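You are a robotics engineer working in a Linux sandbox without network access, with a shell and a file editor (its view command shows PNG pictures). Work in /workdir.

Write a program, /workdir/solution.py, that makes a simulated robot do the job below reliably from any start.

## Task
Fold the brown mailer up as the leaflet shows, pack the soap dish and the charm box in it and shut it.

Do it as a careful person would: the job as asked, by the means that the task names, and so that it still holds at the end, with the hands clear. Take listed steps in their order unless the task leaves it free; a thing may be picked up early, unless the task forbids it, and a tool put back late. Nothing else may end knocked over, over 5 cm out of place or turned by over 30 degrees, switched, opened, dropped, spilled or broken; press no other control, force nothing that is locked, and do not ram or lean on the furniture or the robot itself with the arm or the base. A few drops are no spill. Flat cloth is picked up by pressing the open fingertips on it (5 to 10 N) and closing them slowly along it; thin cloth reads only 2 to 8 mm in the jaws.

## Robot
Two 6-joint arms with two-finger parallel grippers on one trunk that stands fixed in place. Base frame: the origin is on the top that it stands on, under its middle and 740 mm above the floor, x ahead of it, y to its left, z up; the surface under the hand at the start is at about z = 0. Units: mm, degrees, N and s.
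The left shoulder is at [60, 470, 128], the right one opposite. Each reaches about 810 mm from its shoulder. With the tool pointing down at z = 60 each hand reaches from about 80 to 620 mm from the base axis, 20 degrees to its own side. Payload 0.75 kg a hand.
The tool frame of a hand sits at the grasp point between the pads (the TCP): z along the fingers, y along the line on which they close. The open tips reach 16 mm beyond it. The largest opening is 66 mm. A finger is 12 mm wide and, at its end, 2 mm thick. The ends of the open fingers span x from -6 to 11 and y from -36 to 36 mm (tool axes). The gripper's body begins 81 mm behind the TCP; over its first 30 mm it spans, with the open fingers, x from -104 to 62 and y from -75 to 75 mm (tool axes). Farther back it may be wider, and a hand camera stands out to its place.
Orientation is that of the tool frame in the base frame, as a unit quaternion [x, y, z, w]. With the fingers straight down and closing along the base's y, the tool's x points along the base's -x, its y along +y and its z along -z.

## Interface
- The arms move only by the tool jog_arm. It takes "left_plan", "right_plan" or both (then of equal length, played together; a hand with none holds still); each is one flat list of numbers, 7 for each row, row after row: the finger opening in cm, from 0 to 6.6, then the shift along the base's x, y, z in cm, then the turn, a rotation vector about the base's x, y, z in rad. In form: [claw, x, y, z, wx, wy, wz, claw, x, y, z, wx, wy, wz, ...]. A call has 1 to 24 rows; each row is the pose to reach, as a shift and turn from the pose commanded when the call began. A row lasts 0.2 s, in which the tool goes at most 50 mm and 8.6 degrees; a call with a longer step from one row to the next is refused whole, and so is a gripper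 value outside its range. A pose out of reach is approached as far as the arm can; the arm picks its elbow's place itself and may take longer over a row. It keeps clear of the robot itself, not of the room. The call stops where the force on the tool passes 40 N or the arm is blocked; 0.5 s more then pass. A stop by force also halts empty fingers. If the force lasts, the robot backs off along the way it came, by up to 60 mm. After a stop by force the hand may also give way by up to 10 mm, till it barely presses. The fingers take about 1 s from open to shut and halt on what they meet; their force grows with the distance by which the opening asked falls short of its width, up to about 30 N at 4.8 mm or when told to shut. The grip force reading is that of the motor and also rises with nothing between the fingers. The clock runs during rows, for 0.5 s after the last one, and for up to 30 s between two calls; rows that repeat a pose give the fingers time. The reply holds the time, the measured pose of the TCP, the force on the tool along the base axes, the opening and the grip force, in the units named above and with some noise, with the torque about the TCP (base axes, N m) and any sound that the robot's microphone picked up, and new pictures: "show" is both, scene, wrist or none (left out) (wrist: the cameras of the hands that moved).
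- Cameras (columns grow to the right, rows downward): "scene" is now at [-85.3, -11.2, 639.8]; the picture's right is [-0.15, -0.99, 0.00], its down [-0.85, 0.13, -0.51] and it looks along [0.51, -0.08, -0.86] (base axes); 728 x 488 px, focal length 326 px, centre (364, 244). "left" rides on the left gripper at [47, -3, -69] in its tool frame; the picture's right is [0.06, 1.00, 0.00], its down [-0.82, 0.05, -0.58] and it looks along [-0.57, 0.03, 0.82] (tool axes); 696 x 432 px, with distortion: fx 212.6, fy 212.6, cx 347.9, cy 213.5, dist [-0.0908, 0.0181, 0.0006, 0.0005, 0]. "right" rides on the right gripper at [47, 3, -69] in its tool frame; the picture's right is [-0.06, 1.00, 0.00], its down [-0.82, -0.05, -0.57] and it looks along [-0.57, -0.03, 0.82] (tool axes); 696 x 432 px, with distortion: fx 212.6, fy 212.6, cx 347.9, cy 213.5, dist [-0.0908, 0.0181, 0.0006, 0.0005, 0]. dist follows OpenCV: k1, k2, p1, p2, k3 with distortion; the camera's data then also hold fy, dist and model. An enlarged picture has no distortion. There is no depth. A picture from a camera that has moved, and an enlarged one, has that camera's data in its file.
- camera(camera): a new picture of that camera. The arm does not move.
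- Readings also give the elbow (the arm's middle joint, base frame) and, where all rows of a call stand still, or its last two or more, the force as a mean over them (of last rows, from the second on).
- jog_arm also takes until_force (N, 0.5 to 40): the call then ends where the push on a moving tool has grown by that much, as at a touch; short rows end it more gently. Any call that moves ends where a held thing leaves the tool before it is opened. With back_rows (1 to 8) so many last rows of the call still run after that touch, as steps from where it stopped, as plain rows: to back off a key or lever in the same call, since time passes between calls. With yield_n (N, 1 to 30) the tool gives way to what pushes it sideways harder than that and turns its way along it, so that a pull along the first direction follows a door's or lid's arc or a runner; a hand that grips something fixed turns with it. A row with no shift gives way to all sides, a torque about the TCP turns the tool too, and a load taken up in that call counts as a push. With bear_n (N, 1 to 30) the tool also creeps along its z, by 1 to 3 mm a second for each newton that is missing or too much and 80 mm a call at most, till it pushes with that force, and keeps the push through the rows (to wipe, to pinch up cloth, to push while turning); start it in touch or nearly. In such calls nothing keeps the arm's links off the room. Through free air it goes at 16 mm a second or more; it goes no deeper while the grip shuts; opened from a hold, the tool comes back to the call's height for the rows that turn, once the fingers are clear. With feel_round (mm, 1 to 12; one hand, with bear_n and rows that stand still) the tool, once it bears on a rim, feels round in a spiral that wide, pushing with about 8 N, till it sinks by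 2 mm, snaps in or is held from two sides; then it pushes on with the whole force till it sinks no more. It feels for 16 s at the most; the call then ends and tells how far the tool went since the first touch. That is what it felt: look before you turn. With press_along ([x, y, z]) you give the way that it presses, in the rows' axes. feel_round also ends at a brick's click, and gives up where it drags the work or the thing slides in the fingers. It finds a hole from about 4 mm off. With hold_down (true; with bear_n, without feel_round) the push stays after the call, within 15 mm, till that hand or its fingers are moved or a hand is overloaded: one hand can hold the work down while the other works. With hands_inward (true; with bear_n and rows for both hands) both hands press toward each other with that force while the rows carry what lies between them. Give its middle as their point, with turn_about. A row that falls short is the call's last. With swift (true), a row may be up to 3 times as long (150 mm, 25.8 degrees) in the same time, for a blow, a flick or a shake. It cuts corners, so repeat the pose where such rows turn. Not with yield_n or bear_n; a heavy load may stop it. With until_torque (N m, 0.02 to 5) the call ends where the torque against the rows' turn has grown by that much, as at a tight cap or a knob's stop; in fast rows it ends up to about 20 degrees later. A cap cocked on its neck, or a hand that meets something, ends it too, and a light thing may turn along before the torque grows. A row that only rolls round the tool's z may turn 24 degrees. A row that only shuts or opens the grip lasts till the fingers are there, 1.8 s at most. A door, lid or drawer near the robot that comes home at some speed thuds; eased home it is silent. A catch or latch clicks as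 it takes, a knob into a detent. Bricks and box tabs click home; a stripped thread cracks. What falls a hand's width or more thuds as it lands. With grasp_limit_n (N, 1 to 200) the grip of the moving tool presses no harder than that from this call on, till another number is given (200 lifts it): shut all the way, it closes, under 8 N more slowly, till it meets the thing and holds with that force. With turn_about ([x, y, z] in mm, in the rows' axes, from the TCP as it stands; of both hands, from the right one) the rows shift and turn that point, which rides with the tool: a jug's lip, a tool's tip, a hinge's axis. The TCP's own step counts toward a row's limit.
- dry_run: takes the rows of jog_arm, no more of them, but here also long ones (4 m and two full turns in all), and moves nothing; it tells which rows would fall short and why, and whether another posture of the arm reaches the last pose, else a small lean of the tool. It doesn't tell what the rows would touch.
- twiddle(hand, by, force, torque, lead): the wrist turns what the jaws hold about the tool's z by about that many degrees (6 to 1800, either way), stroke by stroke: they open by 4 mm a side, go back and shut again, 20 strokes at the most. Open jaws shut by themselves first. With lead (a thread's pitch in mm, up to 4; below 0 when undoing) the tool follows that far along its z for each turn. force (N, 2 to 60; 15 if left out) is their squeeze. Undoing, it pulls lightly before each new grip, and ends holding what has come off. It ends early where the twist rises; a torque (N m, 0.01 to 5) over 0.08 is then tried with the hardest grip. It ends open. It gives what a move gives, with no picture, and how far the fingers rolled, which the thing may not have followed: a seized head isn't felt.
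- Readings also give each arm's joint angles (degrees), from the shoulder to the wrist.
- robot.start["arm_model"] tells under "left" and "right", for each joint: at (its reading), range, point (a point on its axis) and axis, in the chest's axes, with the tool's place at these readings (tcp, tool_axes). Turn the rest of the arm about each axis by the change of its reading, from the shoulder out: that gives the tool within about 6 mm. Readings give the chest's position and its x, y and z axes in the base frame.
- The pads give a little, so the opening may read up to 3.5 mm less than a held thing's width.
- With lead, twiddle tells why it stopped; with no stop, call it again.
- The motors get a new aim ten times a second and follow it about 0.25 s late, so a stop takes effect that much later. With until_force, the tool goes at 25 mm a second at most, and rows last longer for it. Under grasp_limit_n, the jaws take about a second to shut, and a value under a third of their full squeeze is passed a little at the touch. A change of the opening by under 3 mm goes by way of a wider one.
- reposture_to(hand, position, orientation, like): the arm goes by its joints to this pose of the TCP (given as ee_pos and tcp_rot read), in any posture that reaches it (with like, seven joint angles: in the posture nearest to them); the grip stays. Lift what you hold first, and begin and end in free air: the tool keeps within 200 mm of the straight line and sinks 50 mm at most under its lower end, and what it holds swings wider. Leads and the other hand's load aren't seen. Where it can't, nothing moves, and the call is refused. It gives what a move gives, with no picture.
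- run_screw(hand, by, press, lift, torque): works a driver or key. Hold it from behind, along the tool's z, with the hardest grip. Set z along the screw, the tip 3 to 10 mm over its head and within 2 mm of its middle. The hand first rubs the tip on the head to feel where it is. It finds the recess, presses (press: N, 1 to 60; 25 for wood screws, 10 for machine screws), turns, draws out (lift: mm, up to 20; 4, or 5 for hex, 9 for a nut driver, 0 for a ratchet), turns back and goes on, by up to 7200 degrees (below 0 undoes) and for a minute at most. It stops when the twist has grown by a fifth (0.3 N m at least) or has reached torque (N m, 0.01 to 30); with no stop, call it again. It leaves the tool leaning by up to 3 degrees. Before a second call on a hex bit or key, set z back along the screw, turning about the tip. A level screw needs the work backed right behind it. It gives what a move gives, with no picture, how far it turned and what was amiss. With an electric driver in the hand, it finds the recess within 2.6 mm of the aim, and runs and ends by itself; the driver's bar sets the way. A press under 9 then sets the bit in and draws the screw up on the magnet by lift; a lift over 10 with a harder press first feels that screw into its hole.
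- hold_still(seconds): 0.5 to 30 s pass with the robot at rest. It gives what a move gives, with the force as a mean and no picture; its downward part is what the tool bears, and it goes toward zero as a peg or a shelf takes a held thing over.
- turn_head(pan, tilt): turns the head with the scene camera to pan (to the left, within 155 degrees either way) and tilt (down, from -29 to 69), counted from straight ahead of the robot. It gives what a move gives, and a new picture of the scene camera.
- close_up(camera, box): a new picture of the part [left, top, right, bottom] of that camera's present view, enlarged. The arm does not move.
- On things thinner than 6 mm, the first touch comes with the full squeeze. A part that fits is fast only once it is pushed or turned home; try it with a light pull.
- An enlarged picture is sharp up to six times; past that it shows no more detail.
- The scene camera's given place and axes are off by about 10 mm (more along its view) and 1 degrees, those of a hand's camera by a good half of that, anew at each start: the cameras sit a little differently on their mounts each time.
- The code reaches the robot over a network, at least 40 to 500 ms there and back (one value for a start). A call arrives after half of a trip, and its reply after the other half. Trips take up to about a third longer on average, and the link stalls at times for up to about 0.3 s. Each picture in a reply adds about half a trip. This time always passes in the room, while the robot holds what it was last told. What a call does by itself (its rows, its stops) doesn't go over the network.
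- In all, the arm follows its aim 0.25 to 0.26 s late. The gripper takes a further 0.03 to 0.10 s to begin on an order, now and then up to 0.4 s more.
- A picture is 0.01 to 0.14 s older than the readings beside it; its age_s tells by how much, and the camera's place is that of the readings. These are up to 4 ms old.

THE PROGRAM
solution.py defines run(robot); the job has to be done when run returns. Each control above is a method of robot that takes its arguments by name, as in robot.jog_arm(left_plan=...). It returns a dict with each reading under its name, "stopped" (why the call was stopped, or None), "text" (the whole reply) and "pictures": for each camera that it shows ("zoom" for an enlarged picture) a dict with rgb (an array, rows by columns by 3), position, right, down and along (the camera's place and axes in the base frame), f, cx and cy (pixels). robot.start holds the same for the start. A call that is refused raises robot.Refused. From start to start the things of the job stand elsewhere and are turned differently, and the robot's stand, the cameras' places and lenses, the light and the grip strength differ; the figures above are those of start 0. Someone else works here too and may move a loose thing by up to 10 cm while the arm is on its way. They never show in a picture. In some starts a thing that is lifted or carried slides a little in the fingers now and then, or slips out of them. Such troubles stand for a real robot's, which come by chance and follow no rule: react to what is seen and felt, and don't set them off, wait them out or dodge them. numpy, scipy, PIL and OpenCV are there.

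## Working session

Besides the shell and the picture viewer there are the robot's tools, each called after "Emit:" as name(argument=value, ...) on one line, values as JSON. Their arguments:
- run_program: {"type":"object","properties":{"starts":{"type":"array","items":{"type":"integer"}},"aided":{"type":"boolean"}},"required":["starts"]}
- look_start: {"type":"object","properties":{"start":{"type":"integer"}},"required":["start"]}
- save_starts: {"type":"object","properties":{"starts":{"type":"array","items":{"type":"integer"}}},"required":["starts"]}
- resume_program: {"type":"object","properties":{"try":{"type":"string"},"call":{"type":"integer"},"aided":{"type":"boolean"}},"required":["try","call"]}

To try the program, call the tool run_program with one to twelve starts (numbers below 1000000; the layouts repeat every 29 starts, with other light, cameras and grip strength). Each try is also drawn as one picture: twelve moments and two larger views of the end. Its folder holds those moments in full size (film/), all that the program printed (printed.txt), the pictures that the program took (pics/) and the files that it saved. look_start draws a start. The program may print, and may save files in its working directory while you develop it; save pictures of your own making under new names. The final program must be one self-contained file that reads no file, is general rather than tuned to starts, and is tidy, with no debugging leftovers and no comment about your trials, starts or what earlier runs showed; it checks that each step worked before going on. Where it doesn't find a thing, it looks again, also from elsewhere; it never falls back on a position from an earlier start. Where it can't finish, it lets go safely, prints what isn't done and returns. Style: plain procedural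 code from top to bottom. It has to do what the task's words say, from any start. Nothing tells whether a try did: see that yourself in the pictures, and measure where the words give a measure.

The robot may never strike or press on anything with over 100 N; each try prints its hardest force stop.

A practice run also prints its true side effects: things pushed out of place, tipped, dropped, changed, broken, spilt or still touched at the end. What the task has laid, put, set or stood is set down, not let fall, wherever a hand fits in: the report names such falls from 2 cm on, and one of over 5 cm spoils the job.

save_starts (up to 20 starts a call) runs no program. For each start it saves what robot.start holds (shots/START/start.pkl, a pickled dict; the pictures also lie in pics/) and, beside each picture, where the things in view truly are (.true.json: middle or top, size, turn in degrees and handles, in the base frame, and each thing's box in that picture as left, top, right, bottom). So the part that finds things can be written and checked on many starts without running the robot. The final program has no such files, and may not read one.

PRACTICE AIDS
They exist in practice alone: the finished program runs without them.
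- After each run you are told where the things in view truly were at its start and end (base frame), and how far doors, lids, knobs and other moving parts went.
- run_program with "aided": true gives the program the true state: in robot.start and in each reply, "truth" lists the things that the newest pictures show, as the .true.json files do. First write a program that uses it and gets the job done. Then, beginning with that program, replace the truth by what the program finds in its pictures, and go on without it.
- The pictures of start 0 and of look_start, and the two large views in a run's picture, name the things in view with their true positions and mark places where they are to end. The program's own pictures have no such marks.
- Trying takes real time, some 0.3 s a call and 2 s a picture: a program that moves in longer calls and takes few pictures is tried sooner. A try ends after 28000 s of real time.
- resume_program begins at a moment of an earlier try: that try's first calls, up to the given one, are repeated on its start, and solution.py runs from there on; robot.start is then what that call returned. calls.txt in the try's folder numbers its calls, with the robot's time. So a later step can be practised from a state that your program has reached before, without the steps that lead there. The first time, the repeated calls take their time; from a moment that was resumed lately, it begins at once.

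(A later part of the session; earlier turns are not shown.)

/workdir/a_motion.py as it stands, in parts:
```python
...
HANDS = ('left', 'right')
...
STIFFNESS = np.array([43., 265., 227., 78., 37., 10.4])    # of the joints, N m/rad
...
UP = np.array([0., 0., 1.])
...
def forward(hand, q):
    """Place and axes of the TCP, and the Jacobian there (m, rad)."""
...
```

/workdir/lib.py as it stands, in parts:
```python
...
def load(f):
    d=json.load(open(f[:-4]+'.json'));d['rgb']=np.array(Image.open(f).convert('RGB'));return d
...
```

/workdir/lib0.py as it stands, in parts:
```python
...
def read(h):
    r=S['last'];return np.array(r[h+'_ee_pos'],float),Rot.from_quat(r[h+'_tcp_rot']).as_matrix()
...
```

Emit:
run_program(starts=[9,12,24,26], aided=true)

```text
start 9: the program ran to its end; ended at 80 s after 32 calls; force stops 0; side effects: none; picture: runs/087_start9/film.png
truly, at the start (base frame, mm): brown mailer middle [181.0, -19.0, 2.0], turned 80.0 degrees; soap dish middle [117.0, 319.0, 9.0], turned -145.0 degrees; brown mailer inside top [177.0, -18.0, 3.0], turned 80.0 degrees; charm box middle [290.0, -229.0, 9.0], turned 122.0 degrees; brown mailer left front ear middle [245.0, -142.0, 2.0], turned to -0.0 degrees (shut 90.0, open 0.0); brown mailer front wall middle [265.0, -34.0, 2.0], turned to 0.0 degrees (shut 90.0, open 0.0); brown mailer right front ear middle [283.0, 74.0, 2.0], turned to -0.0 degrees (shut 90.0, open 0.0); brown mailer right inner wall middle [213.0, 161.0, 2.0], turned to 0.0 degrees (shut 90.0, open 0.0); brown mailer right wall top middle [207.0, 130.0, 2.0], turned to 0.0 degrees (shut 90.0, open 0.0); brown mailer right outer wall middle [201.0, 97.0, 2.0], turned to -0.0 degrees (shut 90.0, open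 0.0); brown mailer left outer wall middle [160.0, -135.0, 2.0], turned to -0.0 degrees (shut 90.0, open 0.0); brown mailer left wall top middle [155.0, -168.0, 2.0], turned to 0.0 degrees (shut 90.0, open 0.0); brown mailer left inner wall middle [149.0, -199.0, 2.0], turned to 0.0 degrees (shut 90.0, open 0.0); brown mailer right back ear middle [117.0, 104.0, 2.0], turned to 0.0 degrees (shut 90.0, open 0.0); brown mailer left back ear middle [78.0, -112.0, 2.0], turned to 0.0 degrees (shut 90.0, open 0.0); brown mailer back wall middle [96.0, -4.0, 2.0], turned to -0.0 degrees (shut 90.0, open 0.0)
truly, at the end (base frame, mm): brown mailer middle [181.0, -19.0, 2.0], turned 80.0 degrees; soap dish middle [117.0, 319.0, 9.0], turned -145.0 degrees; brown mailer inside top [177.0, -18.0, 3.0], turned 80.0 degrees; charm box middle [290.0, -229.0, 9.0], turned 122.0 degrees; brown mailer right outer wall middle [201.0, 97.0, 2.0], turned to -0.0 degrees (shut 90.0, open 0.0); brown mailer left front ear middle [245.0, -142.0, 2.0], turned to -0.0 degrees (shut 90.0, open 0.0); brown mailer right wall top middle [207.0, 130.0, 2.0], turned to 0.0 degrees (shut 90.0, open 0.0); brown mailer right front ear middle [283.0, 74.0, 2.0], turned to -0.0 degrees (shut 90.0, open 0.0); brown mailer front wall middle [265.0, -34.0, 2.0], turned to 0.0 degrees (shut 90.0, open 0.0); brown mailer right inner wall middle [213.0, 161.0, 2.0], turned to 0.0 degrees (shut 90.0, open 0.0); brown mailer left outer wall middle [160.0, -135.0, 2.0], turned to -0.0 degrees (shut 90.0, open 0.0); brown mailer left wall top middle [155.0, -168.0, 2.0], turned to 0.0 degrees (shut 90.0, open 0.0); brown mailer right back ear middle [117.0, 104.0, 2.0], turned to 0.0 degrees (shut 90.0, open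 0.0); brown mailer left inner wall middle [149.0, -199.0, 2.0], turned to 0.0 degrees (shut 90.0, open 0.0); brown mailer left back ear middle [78.0, -112.0, 2.0], turned to 0.0 degrees (shut 90.0, open 0.0); brown mailer back wall middle [96.0, -4.0, 2.0], turned to -0.0 degrees (shut 90.0, open 0.0)
truly, parts that move: brown mailer left front ear turns from 90 (shut) to 0 (open) degrees: -0 at the start, -0 to -0 on the way, -0 at the end; brown mailer front wall turns from 90 (shut) to 0 (open) degrees: 0 at the start, 0 to 0 on the way, 0 at the end; brown mailer right front ear turns from 90 (shut) to 0 (open) degrees: -0 at the start, -0 to -0 on the way, -0 at the end; brown mailer right inner wall turns from 90 (shut) to 0 (open) degrees: 0 at the start, 0 to 0 on the way, 0 at the end; brown mailer right wall top turns from 90 (shut) to 0 (open) degrees: 0 at the start, 0 to 0 on the way, 0 at the end; brown mailer right outer wall turns from 90 (shut) to 0 (open) degrees: -0 at the start, -0 to -0 on the way, -0 at the end; brown mailer left outer wall turns from 90 (shut) to 0 (open) degrees: -0 at the start, -0 to -0 on the way, -0 at the end; brown mailer left wall top turns from 90 (shut) to 0 (open) degrees: 0 at the start, 0 to 0 on the way, 0 at the end

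start 12: the program ran to its end; ended at 74 s after 32 calls; force stops 0; side effects: none; picture: runs/087_start12/film.png
truly, at the start (base frame, mm): brown mailer middle [191.0, -39.0, 2.0], turned 57.0 degrees; soap dish middle [35.0, 268.0, 9.0], turned 16.0 degrees; brown mailer inside top [187.0, -37.0, 3.0], turned 57.0 degrees; charm box middle [276.0, -264.0, 9.0], turned 170.0 degrees; brown mailer right inner wall middle [289.0, 115.0, 2.0], turned to 0.0 degrees (shut 90.0, open 0.0); brown mailer right wall top middle [272.0, 88.0, 2.0], turned to 0.0 degrees (shut 90.0, open 0.0); brown mailer right front ear middle [321.0, 8.0, 2.0], turned to -0.0 degrees (shut 90.0, open 0.0); brown mailer right outer wall middle [254.0, 60.0, 2.0], turned to -0.0 degrees (shut 90.0, open 0.0); brown mailer right back ear middle [178.0, 99.0, 2.0], turned to 0.0 degrees (shut 90.0, open 0.0); brown mailer front wall middle [263.0, -85.0, 2.0], turned to 0.0 degrees (shut 90.0, open 0.0); brown mailer left front ear middle [203.0, -177.0, 2.0], turned to -0.0 degrees (shut 90.0, open 0.0); brown mailer back wall middle [118.0, 7.0, 2.0], turned to -0.0 degrees (shut 90.0, open 0.0); brown mailer right lid wing middle [99.0, 136.0, 2.0], turned to 0.0 degrees (shut 90.0, open 0.0); brown mailer left outer wall middle [127.0, -139.0, 2.0], turned to -0.0 degrees (shut 90.0, open 0.0); brown mailer left wall top middle [110.0, -166.0, 2.0], turned to 0.0 degrees (shut 90.0, open 0.0); brown mailer lid middle [47.0, 52.0, 2.0], turned to -0.0 degrees (shut 90.0, open 0.0)
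truly, at the end (base frame, mm): brown mailer middle [191.0, -39.0, 2.0], turned 57.0 degrees; soap dish middle [35.0, 268.0, 9.0], turned 16.0 degrees; brown mailer inside top [187.0, -37.0, 3.0], turned 57.0 degrees; charm box middle [276.0, -264.0, 9.0], turned 170.0 degrees; brown mailer front wall middle [263.0, -85.0, 2.0], turned to 0.0 degrees (shut 90.0, open 0.0); brown mailer right wall top middle [272.0, 88.0, 2.0], turned to 0.0 degrees (shut 90.0, open 0.0); brown mailer right outer wall middle [254.0, 60.0, 2.0], turned to -0.0 degrees (shut 90.0, open 0.0); brown mailer right inner wall middle [289.0, 115.0, 2.0], turned to 0.0 degrees (shut 90.0, open 0.0); brown mailer right back ear middle [178.0, 99.0, 2.0], turned to 0.0 degrees (shut 90.0, open 0.0); brown mailer left front ear middle [203.0, -177.0, 2.0], turned to -0.0 degrees (shut 90.0, open 0.0); brown mailer left outer wall middle [127.0, -139.0, 2.0], turned to -0.0 degrees (shut 90.0, open 0.0); brown mailer right front ear middle [321.0, 8.0, 2.0], turned to -0.0 degrees (shut 90.0, open 0.0); brown mailer right lid wing middle [99.0, 136.0, 2.0], turned to 0.0 degrees (shut 90.0, open 0.0); brown mailer back wall middle [118.0, 7.0, 2.0], turned to -0.0 degrees (shut 90.0, open 0.0); brown mailer left wall top middle [110.0, -166.0, 2.0], turned to 0.0 degrees (shut 90.0, open 0.0); brown mailer left inner wall middle [92.0, -194.0, 2.0], turned to 0.0 degrees (shut 90.0, open 0.0)
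truly, parts that move: brown mailer right inner wall turns from 90 (shut) to 0 (open) degrees: 0 at the start, 0 to 0 on the way, 0 at the end; brown mailer right wall top turns from 90 (shut) to 0 (open) degrees: 0 at the start, 0 to 0 on the way, 0 at the end; brown mailer right front ear turns from 90 (shut) to 0 (open) degrees: -0 at the start, -0 to -0 on the way, -0 at the end; brown mailer right outer wall turns from 90 (shut) to 0 (open) degrees: -0 at the start, -0 to -0 on the way, -0 at the end; brown mailer right back ear turns from 90 (shut) to 0 (open) degrees: 0 at the start, 0 to 0 on the way, 0 at the end; brown mailer front wall turns from 90 (shut) to 0 (open) degrees: 0 at the start, 0 to 0 on the way, 0 at the end; brown mailer left front ear turns from 90 (shut) to 0 (open) degrees: -0 at the start, -0 to -0 on the way, -0 at the end; brown mailer back wall turns from 90 (shut) to 0 (open) degrees: -0 at the start, -0 to -0 on the way, -0 at the end

start 24: the program ran to its end; ended at 71 s after 32 calls; force stops 0; side effects: none; picture: runs/087_start24/film.png
truly, at the start (base frame, mm): brown mailer middle [176.0, -54.0, 2.0], turned 60.0 degrees; soap dish middle [216.0, 256.0, 9.0], turned -120.0 degrees; brown mailer inside top [172.0, -52.0, 3.0], turned 60.0 degrees; charm box middle [260.0, -348.0, 9.0], turned 125.0 degrees; brown mailer right front ear middle [304.0, -1.0, 2.0], turned to -0.0 degrees (shut 90.0, open 0.0); brown mailer right wall top middle [251.0, 77.0, 2.0], turned to 0.0 degrees (shut 90.0, open 0.0); brown mailer right inner wall middle [267.0, 105.0, 2.0], turned to 0.0 degrees (shut 90.0, open 0.0); brown mailer right outer wall middle [234.0, 49.0, 2.0], turned to -0.0 degrees (shut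 90.0, open 0.0); brown mailer front wall middle [250.0, -96.0, 2.0], turned to 0.0 degrees (shut 90.0, open 0.0); brown mailer right back ear middle [157.0, 84.0, 2.0], turned to 0.0 degrees (shut 90.0, open 0.0); brown mailer back wall middle [101.0, -10.0, 2.0], turned to -0.0 degrees (shut 90.0, open 0.0); brown mailer left front ear middle [194.0, -191.0, 2.0], turned to -0.0 degrees (shut 90.0, open 0.0); brown mailer right lid wing middle [76.0, 118.0, 2.0], turned to 0.0 degrees (shut 90.0, open 0.0); brown mailer left outer wall middle [117.0, -156.0, 2.0], turned to -0.0 degrees (shut 90.0, open 0.0); brown mailer left wall top middle [100.0, -184.0, 2.0], turned to 0.0 degrees (shut 90.0, open 0.0); brown mailer left inner wall middle [84.0, -212.0, 2.0], turned to 0.0 degrees (shut 90.0, open 0.0)
truly, at the end (base frame, mm): brown mailer middle [176.0, -54.0, 2.0], turned 60.0 degrees; soap dish middle [216.0, 256.0, 9.0], turned -120.0 degrees; brown mailer inside top [172.0, -52.0, 3.0], turned 60.0 degrees; charm box middle [260.0, -348.0, 9.0], turned 125.0 degrees; brown mailer right inner wall middle [267.0, 105.0, 2.0], turned to 0.0 degrees (shut 90.0, open 0.0); brown mailer right wall top middle [251.0, 77.0, 2.0], turned to 0.0 degrees (shut 90.0, open 0.0); brown mailer front wall middle [250.0, -96.0, 2.0], turned to 0.0 degrees (shut 90.0, open 0.0); brown mailer right outer wall middle [234.0, 49.0, 2.0], turned to -0.0 degrees (shut 90.0, open 0.0); brown mailer right back ear middle [157.0, 84.0, 2.0], turned to 0.0 degrees (shut 90.0, open 0.0); brown mailer left front ear middle [194.0, -191.0, 2.0], turned to -0.0 degrees (shut 90.0, open 0.0); brown mailer right front ear middle [304.0, -1.0, 2.0], turned to -0.0 degrees (shut 90.0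, open 0.0); brown mailer left outer wall middle [117.0, -156.0, 2.0], turned to -0.0 degrees (shut 90.0, open 0.0); brown mailer left wall top middle [100.0, -184.0, 2.0], turned to 0.0 degrees (shut 90.0, open 0.0); brown mailer back wall middle [101.0, -10.0, 2.0], turned to -0.0 degrees (shut 90.0, open 0.0); brown mailer right lid wing middle [76.0, 118.0, 2.0], turned to 0.0 degrees (shut 90.0, open 0.0); brown mailer left inner wall middle [84.0, -212.0, 2.0], turned to 0.0 degrees (shut 90.0, open 0.0)
truly, parts that move: brown mailer right front ear turns from 90 (shut) to 0 (open) degrees: -0 at the start, -0 to -0 on the way, -0 at the end; brown mailer right wall top turns from 90 (shut) to 0 (open) degrees: 0 at the start, 0 to 0 on the way, 0 at the end; brown mailer right inner wall turns from 90 (shut) to 0 (open) degrees: 0 at the start, 0 to 0 on the way, 0 at the end; brown mailer right outer wall turns from 90 (shut) to 0 (open) degrees: -0 at the start, -0 to -0 on the way, -0 at the end; brown mailer front wall turns from 90 (shut) to 0 (open) degrees: 0 at the start, 0 to 0 on the way, 0 at the end; brown mailer right back ear turns from 90 (shut) to 0 (open) degrees: 0 at the start, 0 to 0 on the way, 0 at the end; brown mailer back wall turns from 90 (shut) to 0 (open) degrees: -0 at the start, -0 to -0 on the way, -0 at the end; brown mailer left front ear turns from 90 (shut) to 0 (open) degrees: -0 at the start, -0 to -0 on the way, -0 at the end

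start 26: the program ran to its end; ended at 71 s after 32 calls; force stops 0; side effects: none; picture: runs/087_start26/film.png
truly, at the start (base frame, mm): brown mailer middle [196.0, 3.0, 2.0], turned 111.0 degrees; soap dish middle [124.0, 313.0, 9.0], turned 103.0 degrees; brown mailer inside top [192.0, 2.0, 3.0], turned 111.0 degrees; charm box middle [134.0, -302.0, 9.0], turned 129.0 degrees; brown mailer left inner wall middle [261.0, -168.0, 2.0], turned to 0.0 degrees (shut 90.0, open 0.0); brown mailer left wall top middle [249.0, -138.0, 2.0], turned to 0.0 degrees (shut 90.0, open 0.0); brown mailer left front ear middle [314.0, -70.0, 2.0], turned to -0.0 degrees (shut 90.0, open 0.0); brown mailer left outer wall middle [238.0, -107.0, 2.0], turned to -0.0 degrees (shut 90.0, open 0.0); brown mailer right front ear middle [236.0, 136.0, 2.0], turned to -0.0 degrees (shut 90.0, open 0.0); brown mailer front wall middle [276.0, 33.0, 2.0], turned to 0.0 degrees (shut 90.0, open 0.0); brown mailer left back ear middle [156.0, -130.0, 2.0], turned to 0.0 degrees (shut 90.0, open 0.0); brown mailer right outer wall middle [154.0, 113.0, 2.0], turned to -0.0 degrees (shut 90.0, open 0.0); brown mailer right wall top middle [143.0, 144.0, 2.0], turned to 0.0 degrees (shut 90.0, open 0.0); brown mailer right inner wall middle [131.0, 174.0, 2.0], turned to 0.0 degrees (shut 90.0, open 0.0); brown mailer back wall middle [115.0, -27.0, 2.0], turned to -0.0 degrees (shut 90.0, open 0.0); brown mailer left lid wing middle [71.0, -150.0, 2.0], turned to 0.0 degrees (shut 90.0, open 0.0)
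truly, at the end (base frame, mm): brown mailer middle [196.0, 3.0, 2.0], turned 111.0 degrees; soap dish middle [124.0, 313.0, 9.0], turned 103.0 degrees; brown mailer inside top [192.0, 2.0, 3.0], turned 111.0 degrees; charm box middle [134.0, -302.0, 9.0], turned 129.0 degrees; brown mailer left outer wall middle [238.0, -107.0, 2.0], turned to -0.0 degrees (shut 90.0, open 0.0); brown mailer left wall top middle [249.0, -138.0, 2.0], turned to 0.0 degrees (shut 90.0, open 0.0); brown mailer right front ear middle [236.0, 136.0, 2.0], turned to -0.0 degrees (shut 90.0, open 0.0); brown mailer left inner wall middle [261.0, -168.0, 2.0], turned to 0.0 degrees (shut 90.0, open 0.0); brown mailer left front ear middle [314.0, -70.0, 2.0], turned to -0.0 degrees (shut 90.0, open 0.0); brown mailer front wall middle [276.0, 33.0, 2.0], turned to 0.0 degrees (shut 90.0, open 0.0); brown mailer right outer wall middle [154.0, 113.0, 2.0], turned to -0.0 degrees (shut 90.0, open 0.0); brown mailer left back ear middle [156.0, -130.0, 2.0], turned to 0.0 degrees (shut 90.0, open 0.0); brown mailer right wall top middle [143.0, 144.0, 2.0], turned to 0.0 degrees (shut 90.0, open 0.0); brown mailer right inner wall middle [131.0, 174.0, 2.0], turned to 0.0 degrees (shut 90.0, open 0.0); brown mailer back wall middle [115.0, -27.0, 2.0], turned to -0.0 degrees (shut 90.0, open 0.0); brown mailer right back ear middle [78.0, 76.0, 2.0], turned to 0.0 degrees (shut 90.0, open 0.0)
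truly, parts that move: brown mailer left inner wall turns from 90 (shut) to 0 (open) degrees: 0 at the start, 0 to 0 on the way, 0 at the end; brown mailer left wall top turns from 90 (shut) to 0 (open) degrees: 0 at the start, 0 to 0 on the way, 0 at the end; brown mailer left front ear turns from 90 (shut) to 0 (open) degrees: -0 at the start, -0 to -0 on the way, -0 at the end; brown mailer left outer wall turns from 90 (shut) to 0 (open) degrees: -0 at the start, -0 to -0 on the way, -0 at the end; brown mailer right front ear turns from 90 (shut) to 0 (open) degrees: -0 at the start, -0 to -0 on the way, -0 at the end; brown mailer front wall turns from 90 (shut) to 0 (open) degrees: 0 at the start, 0 to 0 on the way, 0 at the end; brown mailer left back ear turns from 90 (shut) to 0 (open) degrees: 0 at the start, 0 to 0 on the way, 0 at the end; brown mailer right outer wall turns from 90 (shut) to 0 (open) degrees: -0 at the start, -0 to -0 on the way, -0 at the end
```

```bash
cd /workdir && cat runs/087*/log.txt | cut -c1-150 | head -12; cat > t13.py <<'E'
import pickle,glob,numpy as np
np.set_printoptions(precision=2,suppress=True,linewidth=200)
exec(open('a_motion.py').read())
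M=[];Q=[]
for f in sorted(glob.glob('runs/087*/sag.pkl')):
    d=pickle.load(open(f,'rb'))
    for h in HANDS:
        a=np.array([x[3] for x in d if x[0]==h and x[1]==1]);b=np.array([x[3] for x in d if x[0]==h and x[1]==-1]);q=np.array([x[2] for x in d if x[0]==h and x[1]==1])
        m=(a+b)/2;fr=(a-b)/2*[1,-1,1,1,1,1]
        print(f[8:16],h[0],'sag',m.mean(0),m.std(0),'fr',fr.mean(0),fr.std(0));M.append(m*([1,1,1,-1,1,-1] if h=='right' else 1));Q.append(q)
M=np.array(M);print(np.c_[Q[0].round(),M.mean(0)]);print(M.std(0).mean(0))
E
python3 t13.py
```

```text
left [341.7, 84.3, 202.8] [341.9, 84.5, 202.8]
right [389.5, -221.5, 203.7] [389.7, -221.5, 203.7]
left [351.7, 21.7, 199.7] [352.9, 19.9, 186.8]
right [324.2, -265.2, 285.0] [323.8, -265.1, 285.1]
   WARN left ['jump'] [-54.  29.  55.  -4.  95. -54.] at [  55.9 -102.5  174. ]
left [321.7, 148.2, 275.4] [321.7, 148.2, 275.3]
right [320.7, -147.0, 259.9] [320.9, -146.9, 259.9]
left [313.9, 164.2, 267.1] [313.2, 164.3, 267.2]
right [331.6, -117.8, 244.5] [331.3, -117.4, 244.4]
_start12 l sag [-0.    0.74  0.57  0.07 -0.02 -0.01] [0.11 0.26 0.17 0.14 0.21 0.21] fr [0.26 0.5  0.42 0.12 0.15 0.22] [0.06 0.16 0.16 0.14 0.18 0.15]
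_start12 r sag [ 0.01  0.79  0.56 -0.06  0.03 -0.09] [0.1  0.22 0.16 0.18 0.15 0.23] fr [0.18 0.5  0.47 0.03 0.18 0.24] [0.13 0.16 0.18 0.25 0.16 0.31]
_start24 l sag [-0.02  0.78  0.55  0.08  0.03 -0.09] [0.06 0.28 0.19 0.16 0.22 0.2 ] fr [0.28 0.47 0.45 0.19 0.08 0.26] [0.08 0.12 0.15 0.16 0.12 0.23]
_start24 r sag [-0.04  0.72  0.54 -0.12  0.06 -0.02] [0.1  0.29 0.1  0.18 0.13 0.19] fr [0.3  0.51 0.52 0.2  0.12 0.21] [0.08 0.15 0.08 0.18 0.08 0.16]
_start26 l sag [-0.09  0.73  0.6   0.12 -0.06 -0.13] [0.08 0.2  0.17 0.16 0.22 0.18] fr [0.31 0.51 0.41 0.27 0.17 0.14] [0.07 0.12 0.14 0.15 0.14 0.28]
_start26 r sag [-0.03  0.81  0.56 -0.12 -0.03 -0.06] [0.09 0.22 0.11 0.17 0.18 0.16] fr [0.2  0.49 0.37 0.17 0.2  0.19] [0.07 0.17 0.18 0.22 0.17 0.27]
_start9/ l sag [-0.08  0.74  0.51  0.25  0.09 -0.15] [0.07 0.28 0.13 0.1  0.19 0.19] fr [0.31 0.45 0.37 0.17 0.17 0.22] [0.07 0.15 0.1  0.17 0.11 0.2 ]
_start9/ r sag [ 0.01  0.79  0.54 -0.2  -0.01  0.03] [0.12 0.23 0.12 0.17 0.22 0.2 ] fr [0.2  0.43 0.44 0.17 0.14 0.22] [0.08 0.15 0.08 0.08 0.1  0.13]
[[-30.    -4.   117.   -30.    70.   -19.    -0.07   0.76   0.5    0.17   0.03   0.07]
 [-29.    -8.   139.   -52.    50.     6.     0.03   0.52   0.52   0.28  -0.12  -0.11]
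 [-54.     1.   121.   -23.    39.   -38.    -0.06   0.82   0.49   0.14   0.13  -0.06]
 [-49.    22.    90.   -18.    71.   -43.    -0.03   1.08   0.52   0.17  -0.05  -0.  ]
 [-39.    24.    87.   -24.    66.    60.    -0.03   1.16   0.52   0.27   0.03  -0.14]
 [-76.   -15.   140.   -22.    22.    33.    -0.01   0.54   0.54  -0.04   0.16   0.01]
 [-77.   -13.   124.    -1.    43.   -77.    -0.06   0.65   0.6    0.03   0.08  -0.1 ]
 [-68.    -8.   109.   -11.    56.    26.    -0.02   0.63   0.63   0.14   0.2   -0.08]
 [-64.   -10.   132.    -3.    76.   -23.    -0.02   0.47   0.54   0.02  -0.15   0.05]
 [-60.    23.    83.    -8.    88.   -59.    -0.     0.98   0.67   0.08  -0.19   0.07]]
[0.09 0.1  0.13 0.12 0.14 0.18]
```

```bash
cd /workdir && cat >> t13.py <<'E'
D=[x for f in glob.glob('runs/087*/sag.pkl') for x in pickle.load(open(f,'rb'))]
def feats(h,q):
    p,R,J=forward(h,q)
    out=[np.degrees(J.T@np.r_[-UP,np.cross(-d*R[:,2],-UP)]/STIFFNESS) for d in (.1,.2)]
    e=np.zeros(6);e[1]=np.sin(np.radians(q[1]+11.2));out.append(e)
    return np.array(out).T
A=np.vstack([feats(h,q) for h,sg,q,e in D]);b=np.concatenate([e for h,sg,q,e in D])
for cols in ([0],[1],[0,1],[0,2],[0,1,2]):
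    x=np.linalg.lstsq(A[:,cols],b,rcond=None)[0];r=(b-A[:,cols]@x).reshape(-1,6)
    sg=np.array([d[1] for d in D])[:,None]*[1,-1,1,1,1,1];fr=(r*sg).mean(0)
    print(cols,x,'bias',r.mean(0),'fr',fr,'res',(r-sg*fr).std(0))
E
python3 t13.py | tail -5
```

```text
[0] [8.13] bias [-0.03  0.16 -0.02  0.   -0.07 -0.07] fr [0.25 0.48 0.43 0.16 0.15 0.21] res [0.14 0.21 0.21 0.24 0.32 0.31]
[1] [9.57] bias [-0.03  0.08 -0.09  0.    0.01 -0.07] fr [0.25 0.48 0.43 0.16 0.15 0.21] res [0.14 0.2  0.21 0.28 0.24 0.31]
[0, 1] [3.39 6.04] bias [-0.03  0.08 -0.1   0.   -0.02 -0.07] fr [0.25 0.48 0.43 0.16 0.15 0.21] res [0.14 0.2  0.21 0.26 0.21 0.31]
[0, 2] [7.06 0.75] bias [-0.03  0.08  0.05  0.   -0.06 -0.07] fr [0.25 0.48 0.43 0.16 0.15 0.21] res [0.14 0.2  0.21 0.24 0.28 0.31]
[0, 1, 2] [3.56 4.99 0.46] bias [-0.03  0.04 -0.04  0.   -0.03 -0.07] fr [0.25 0.48 0.43 0.16 0.15 0.21] res [0.14 0.19 0.21 0.25 0.22 0.31]
```

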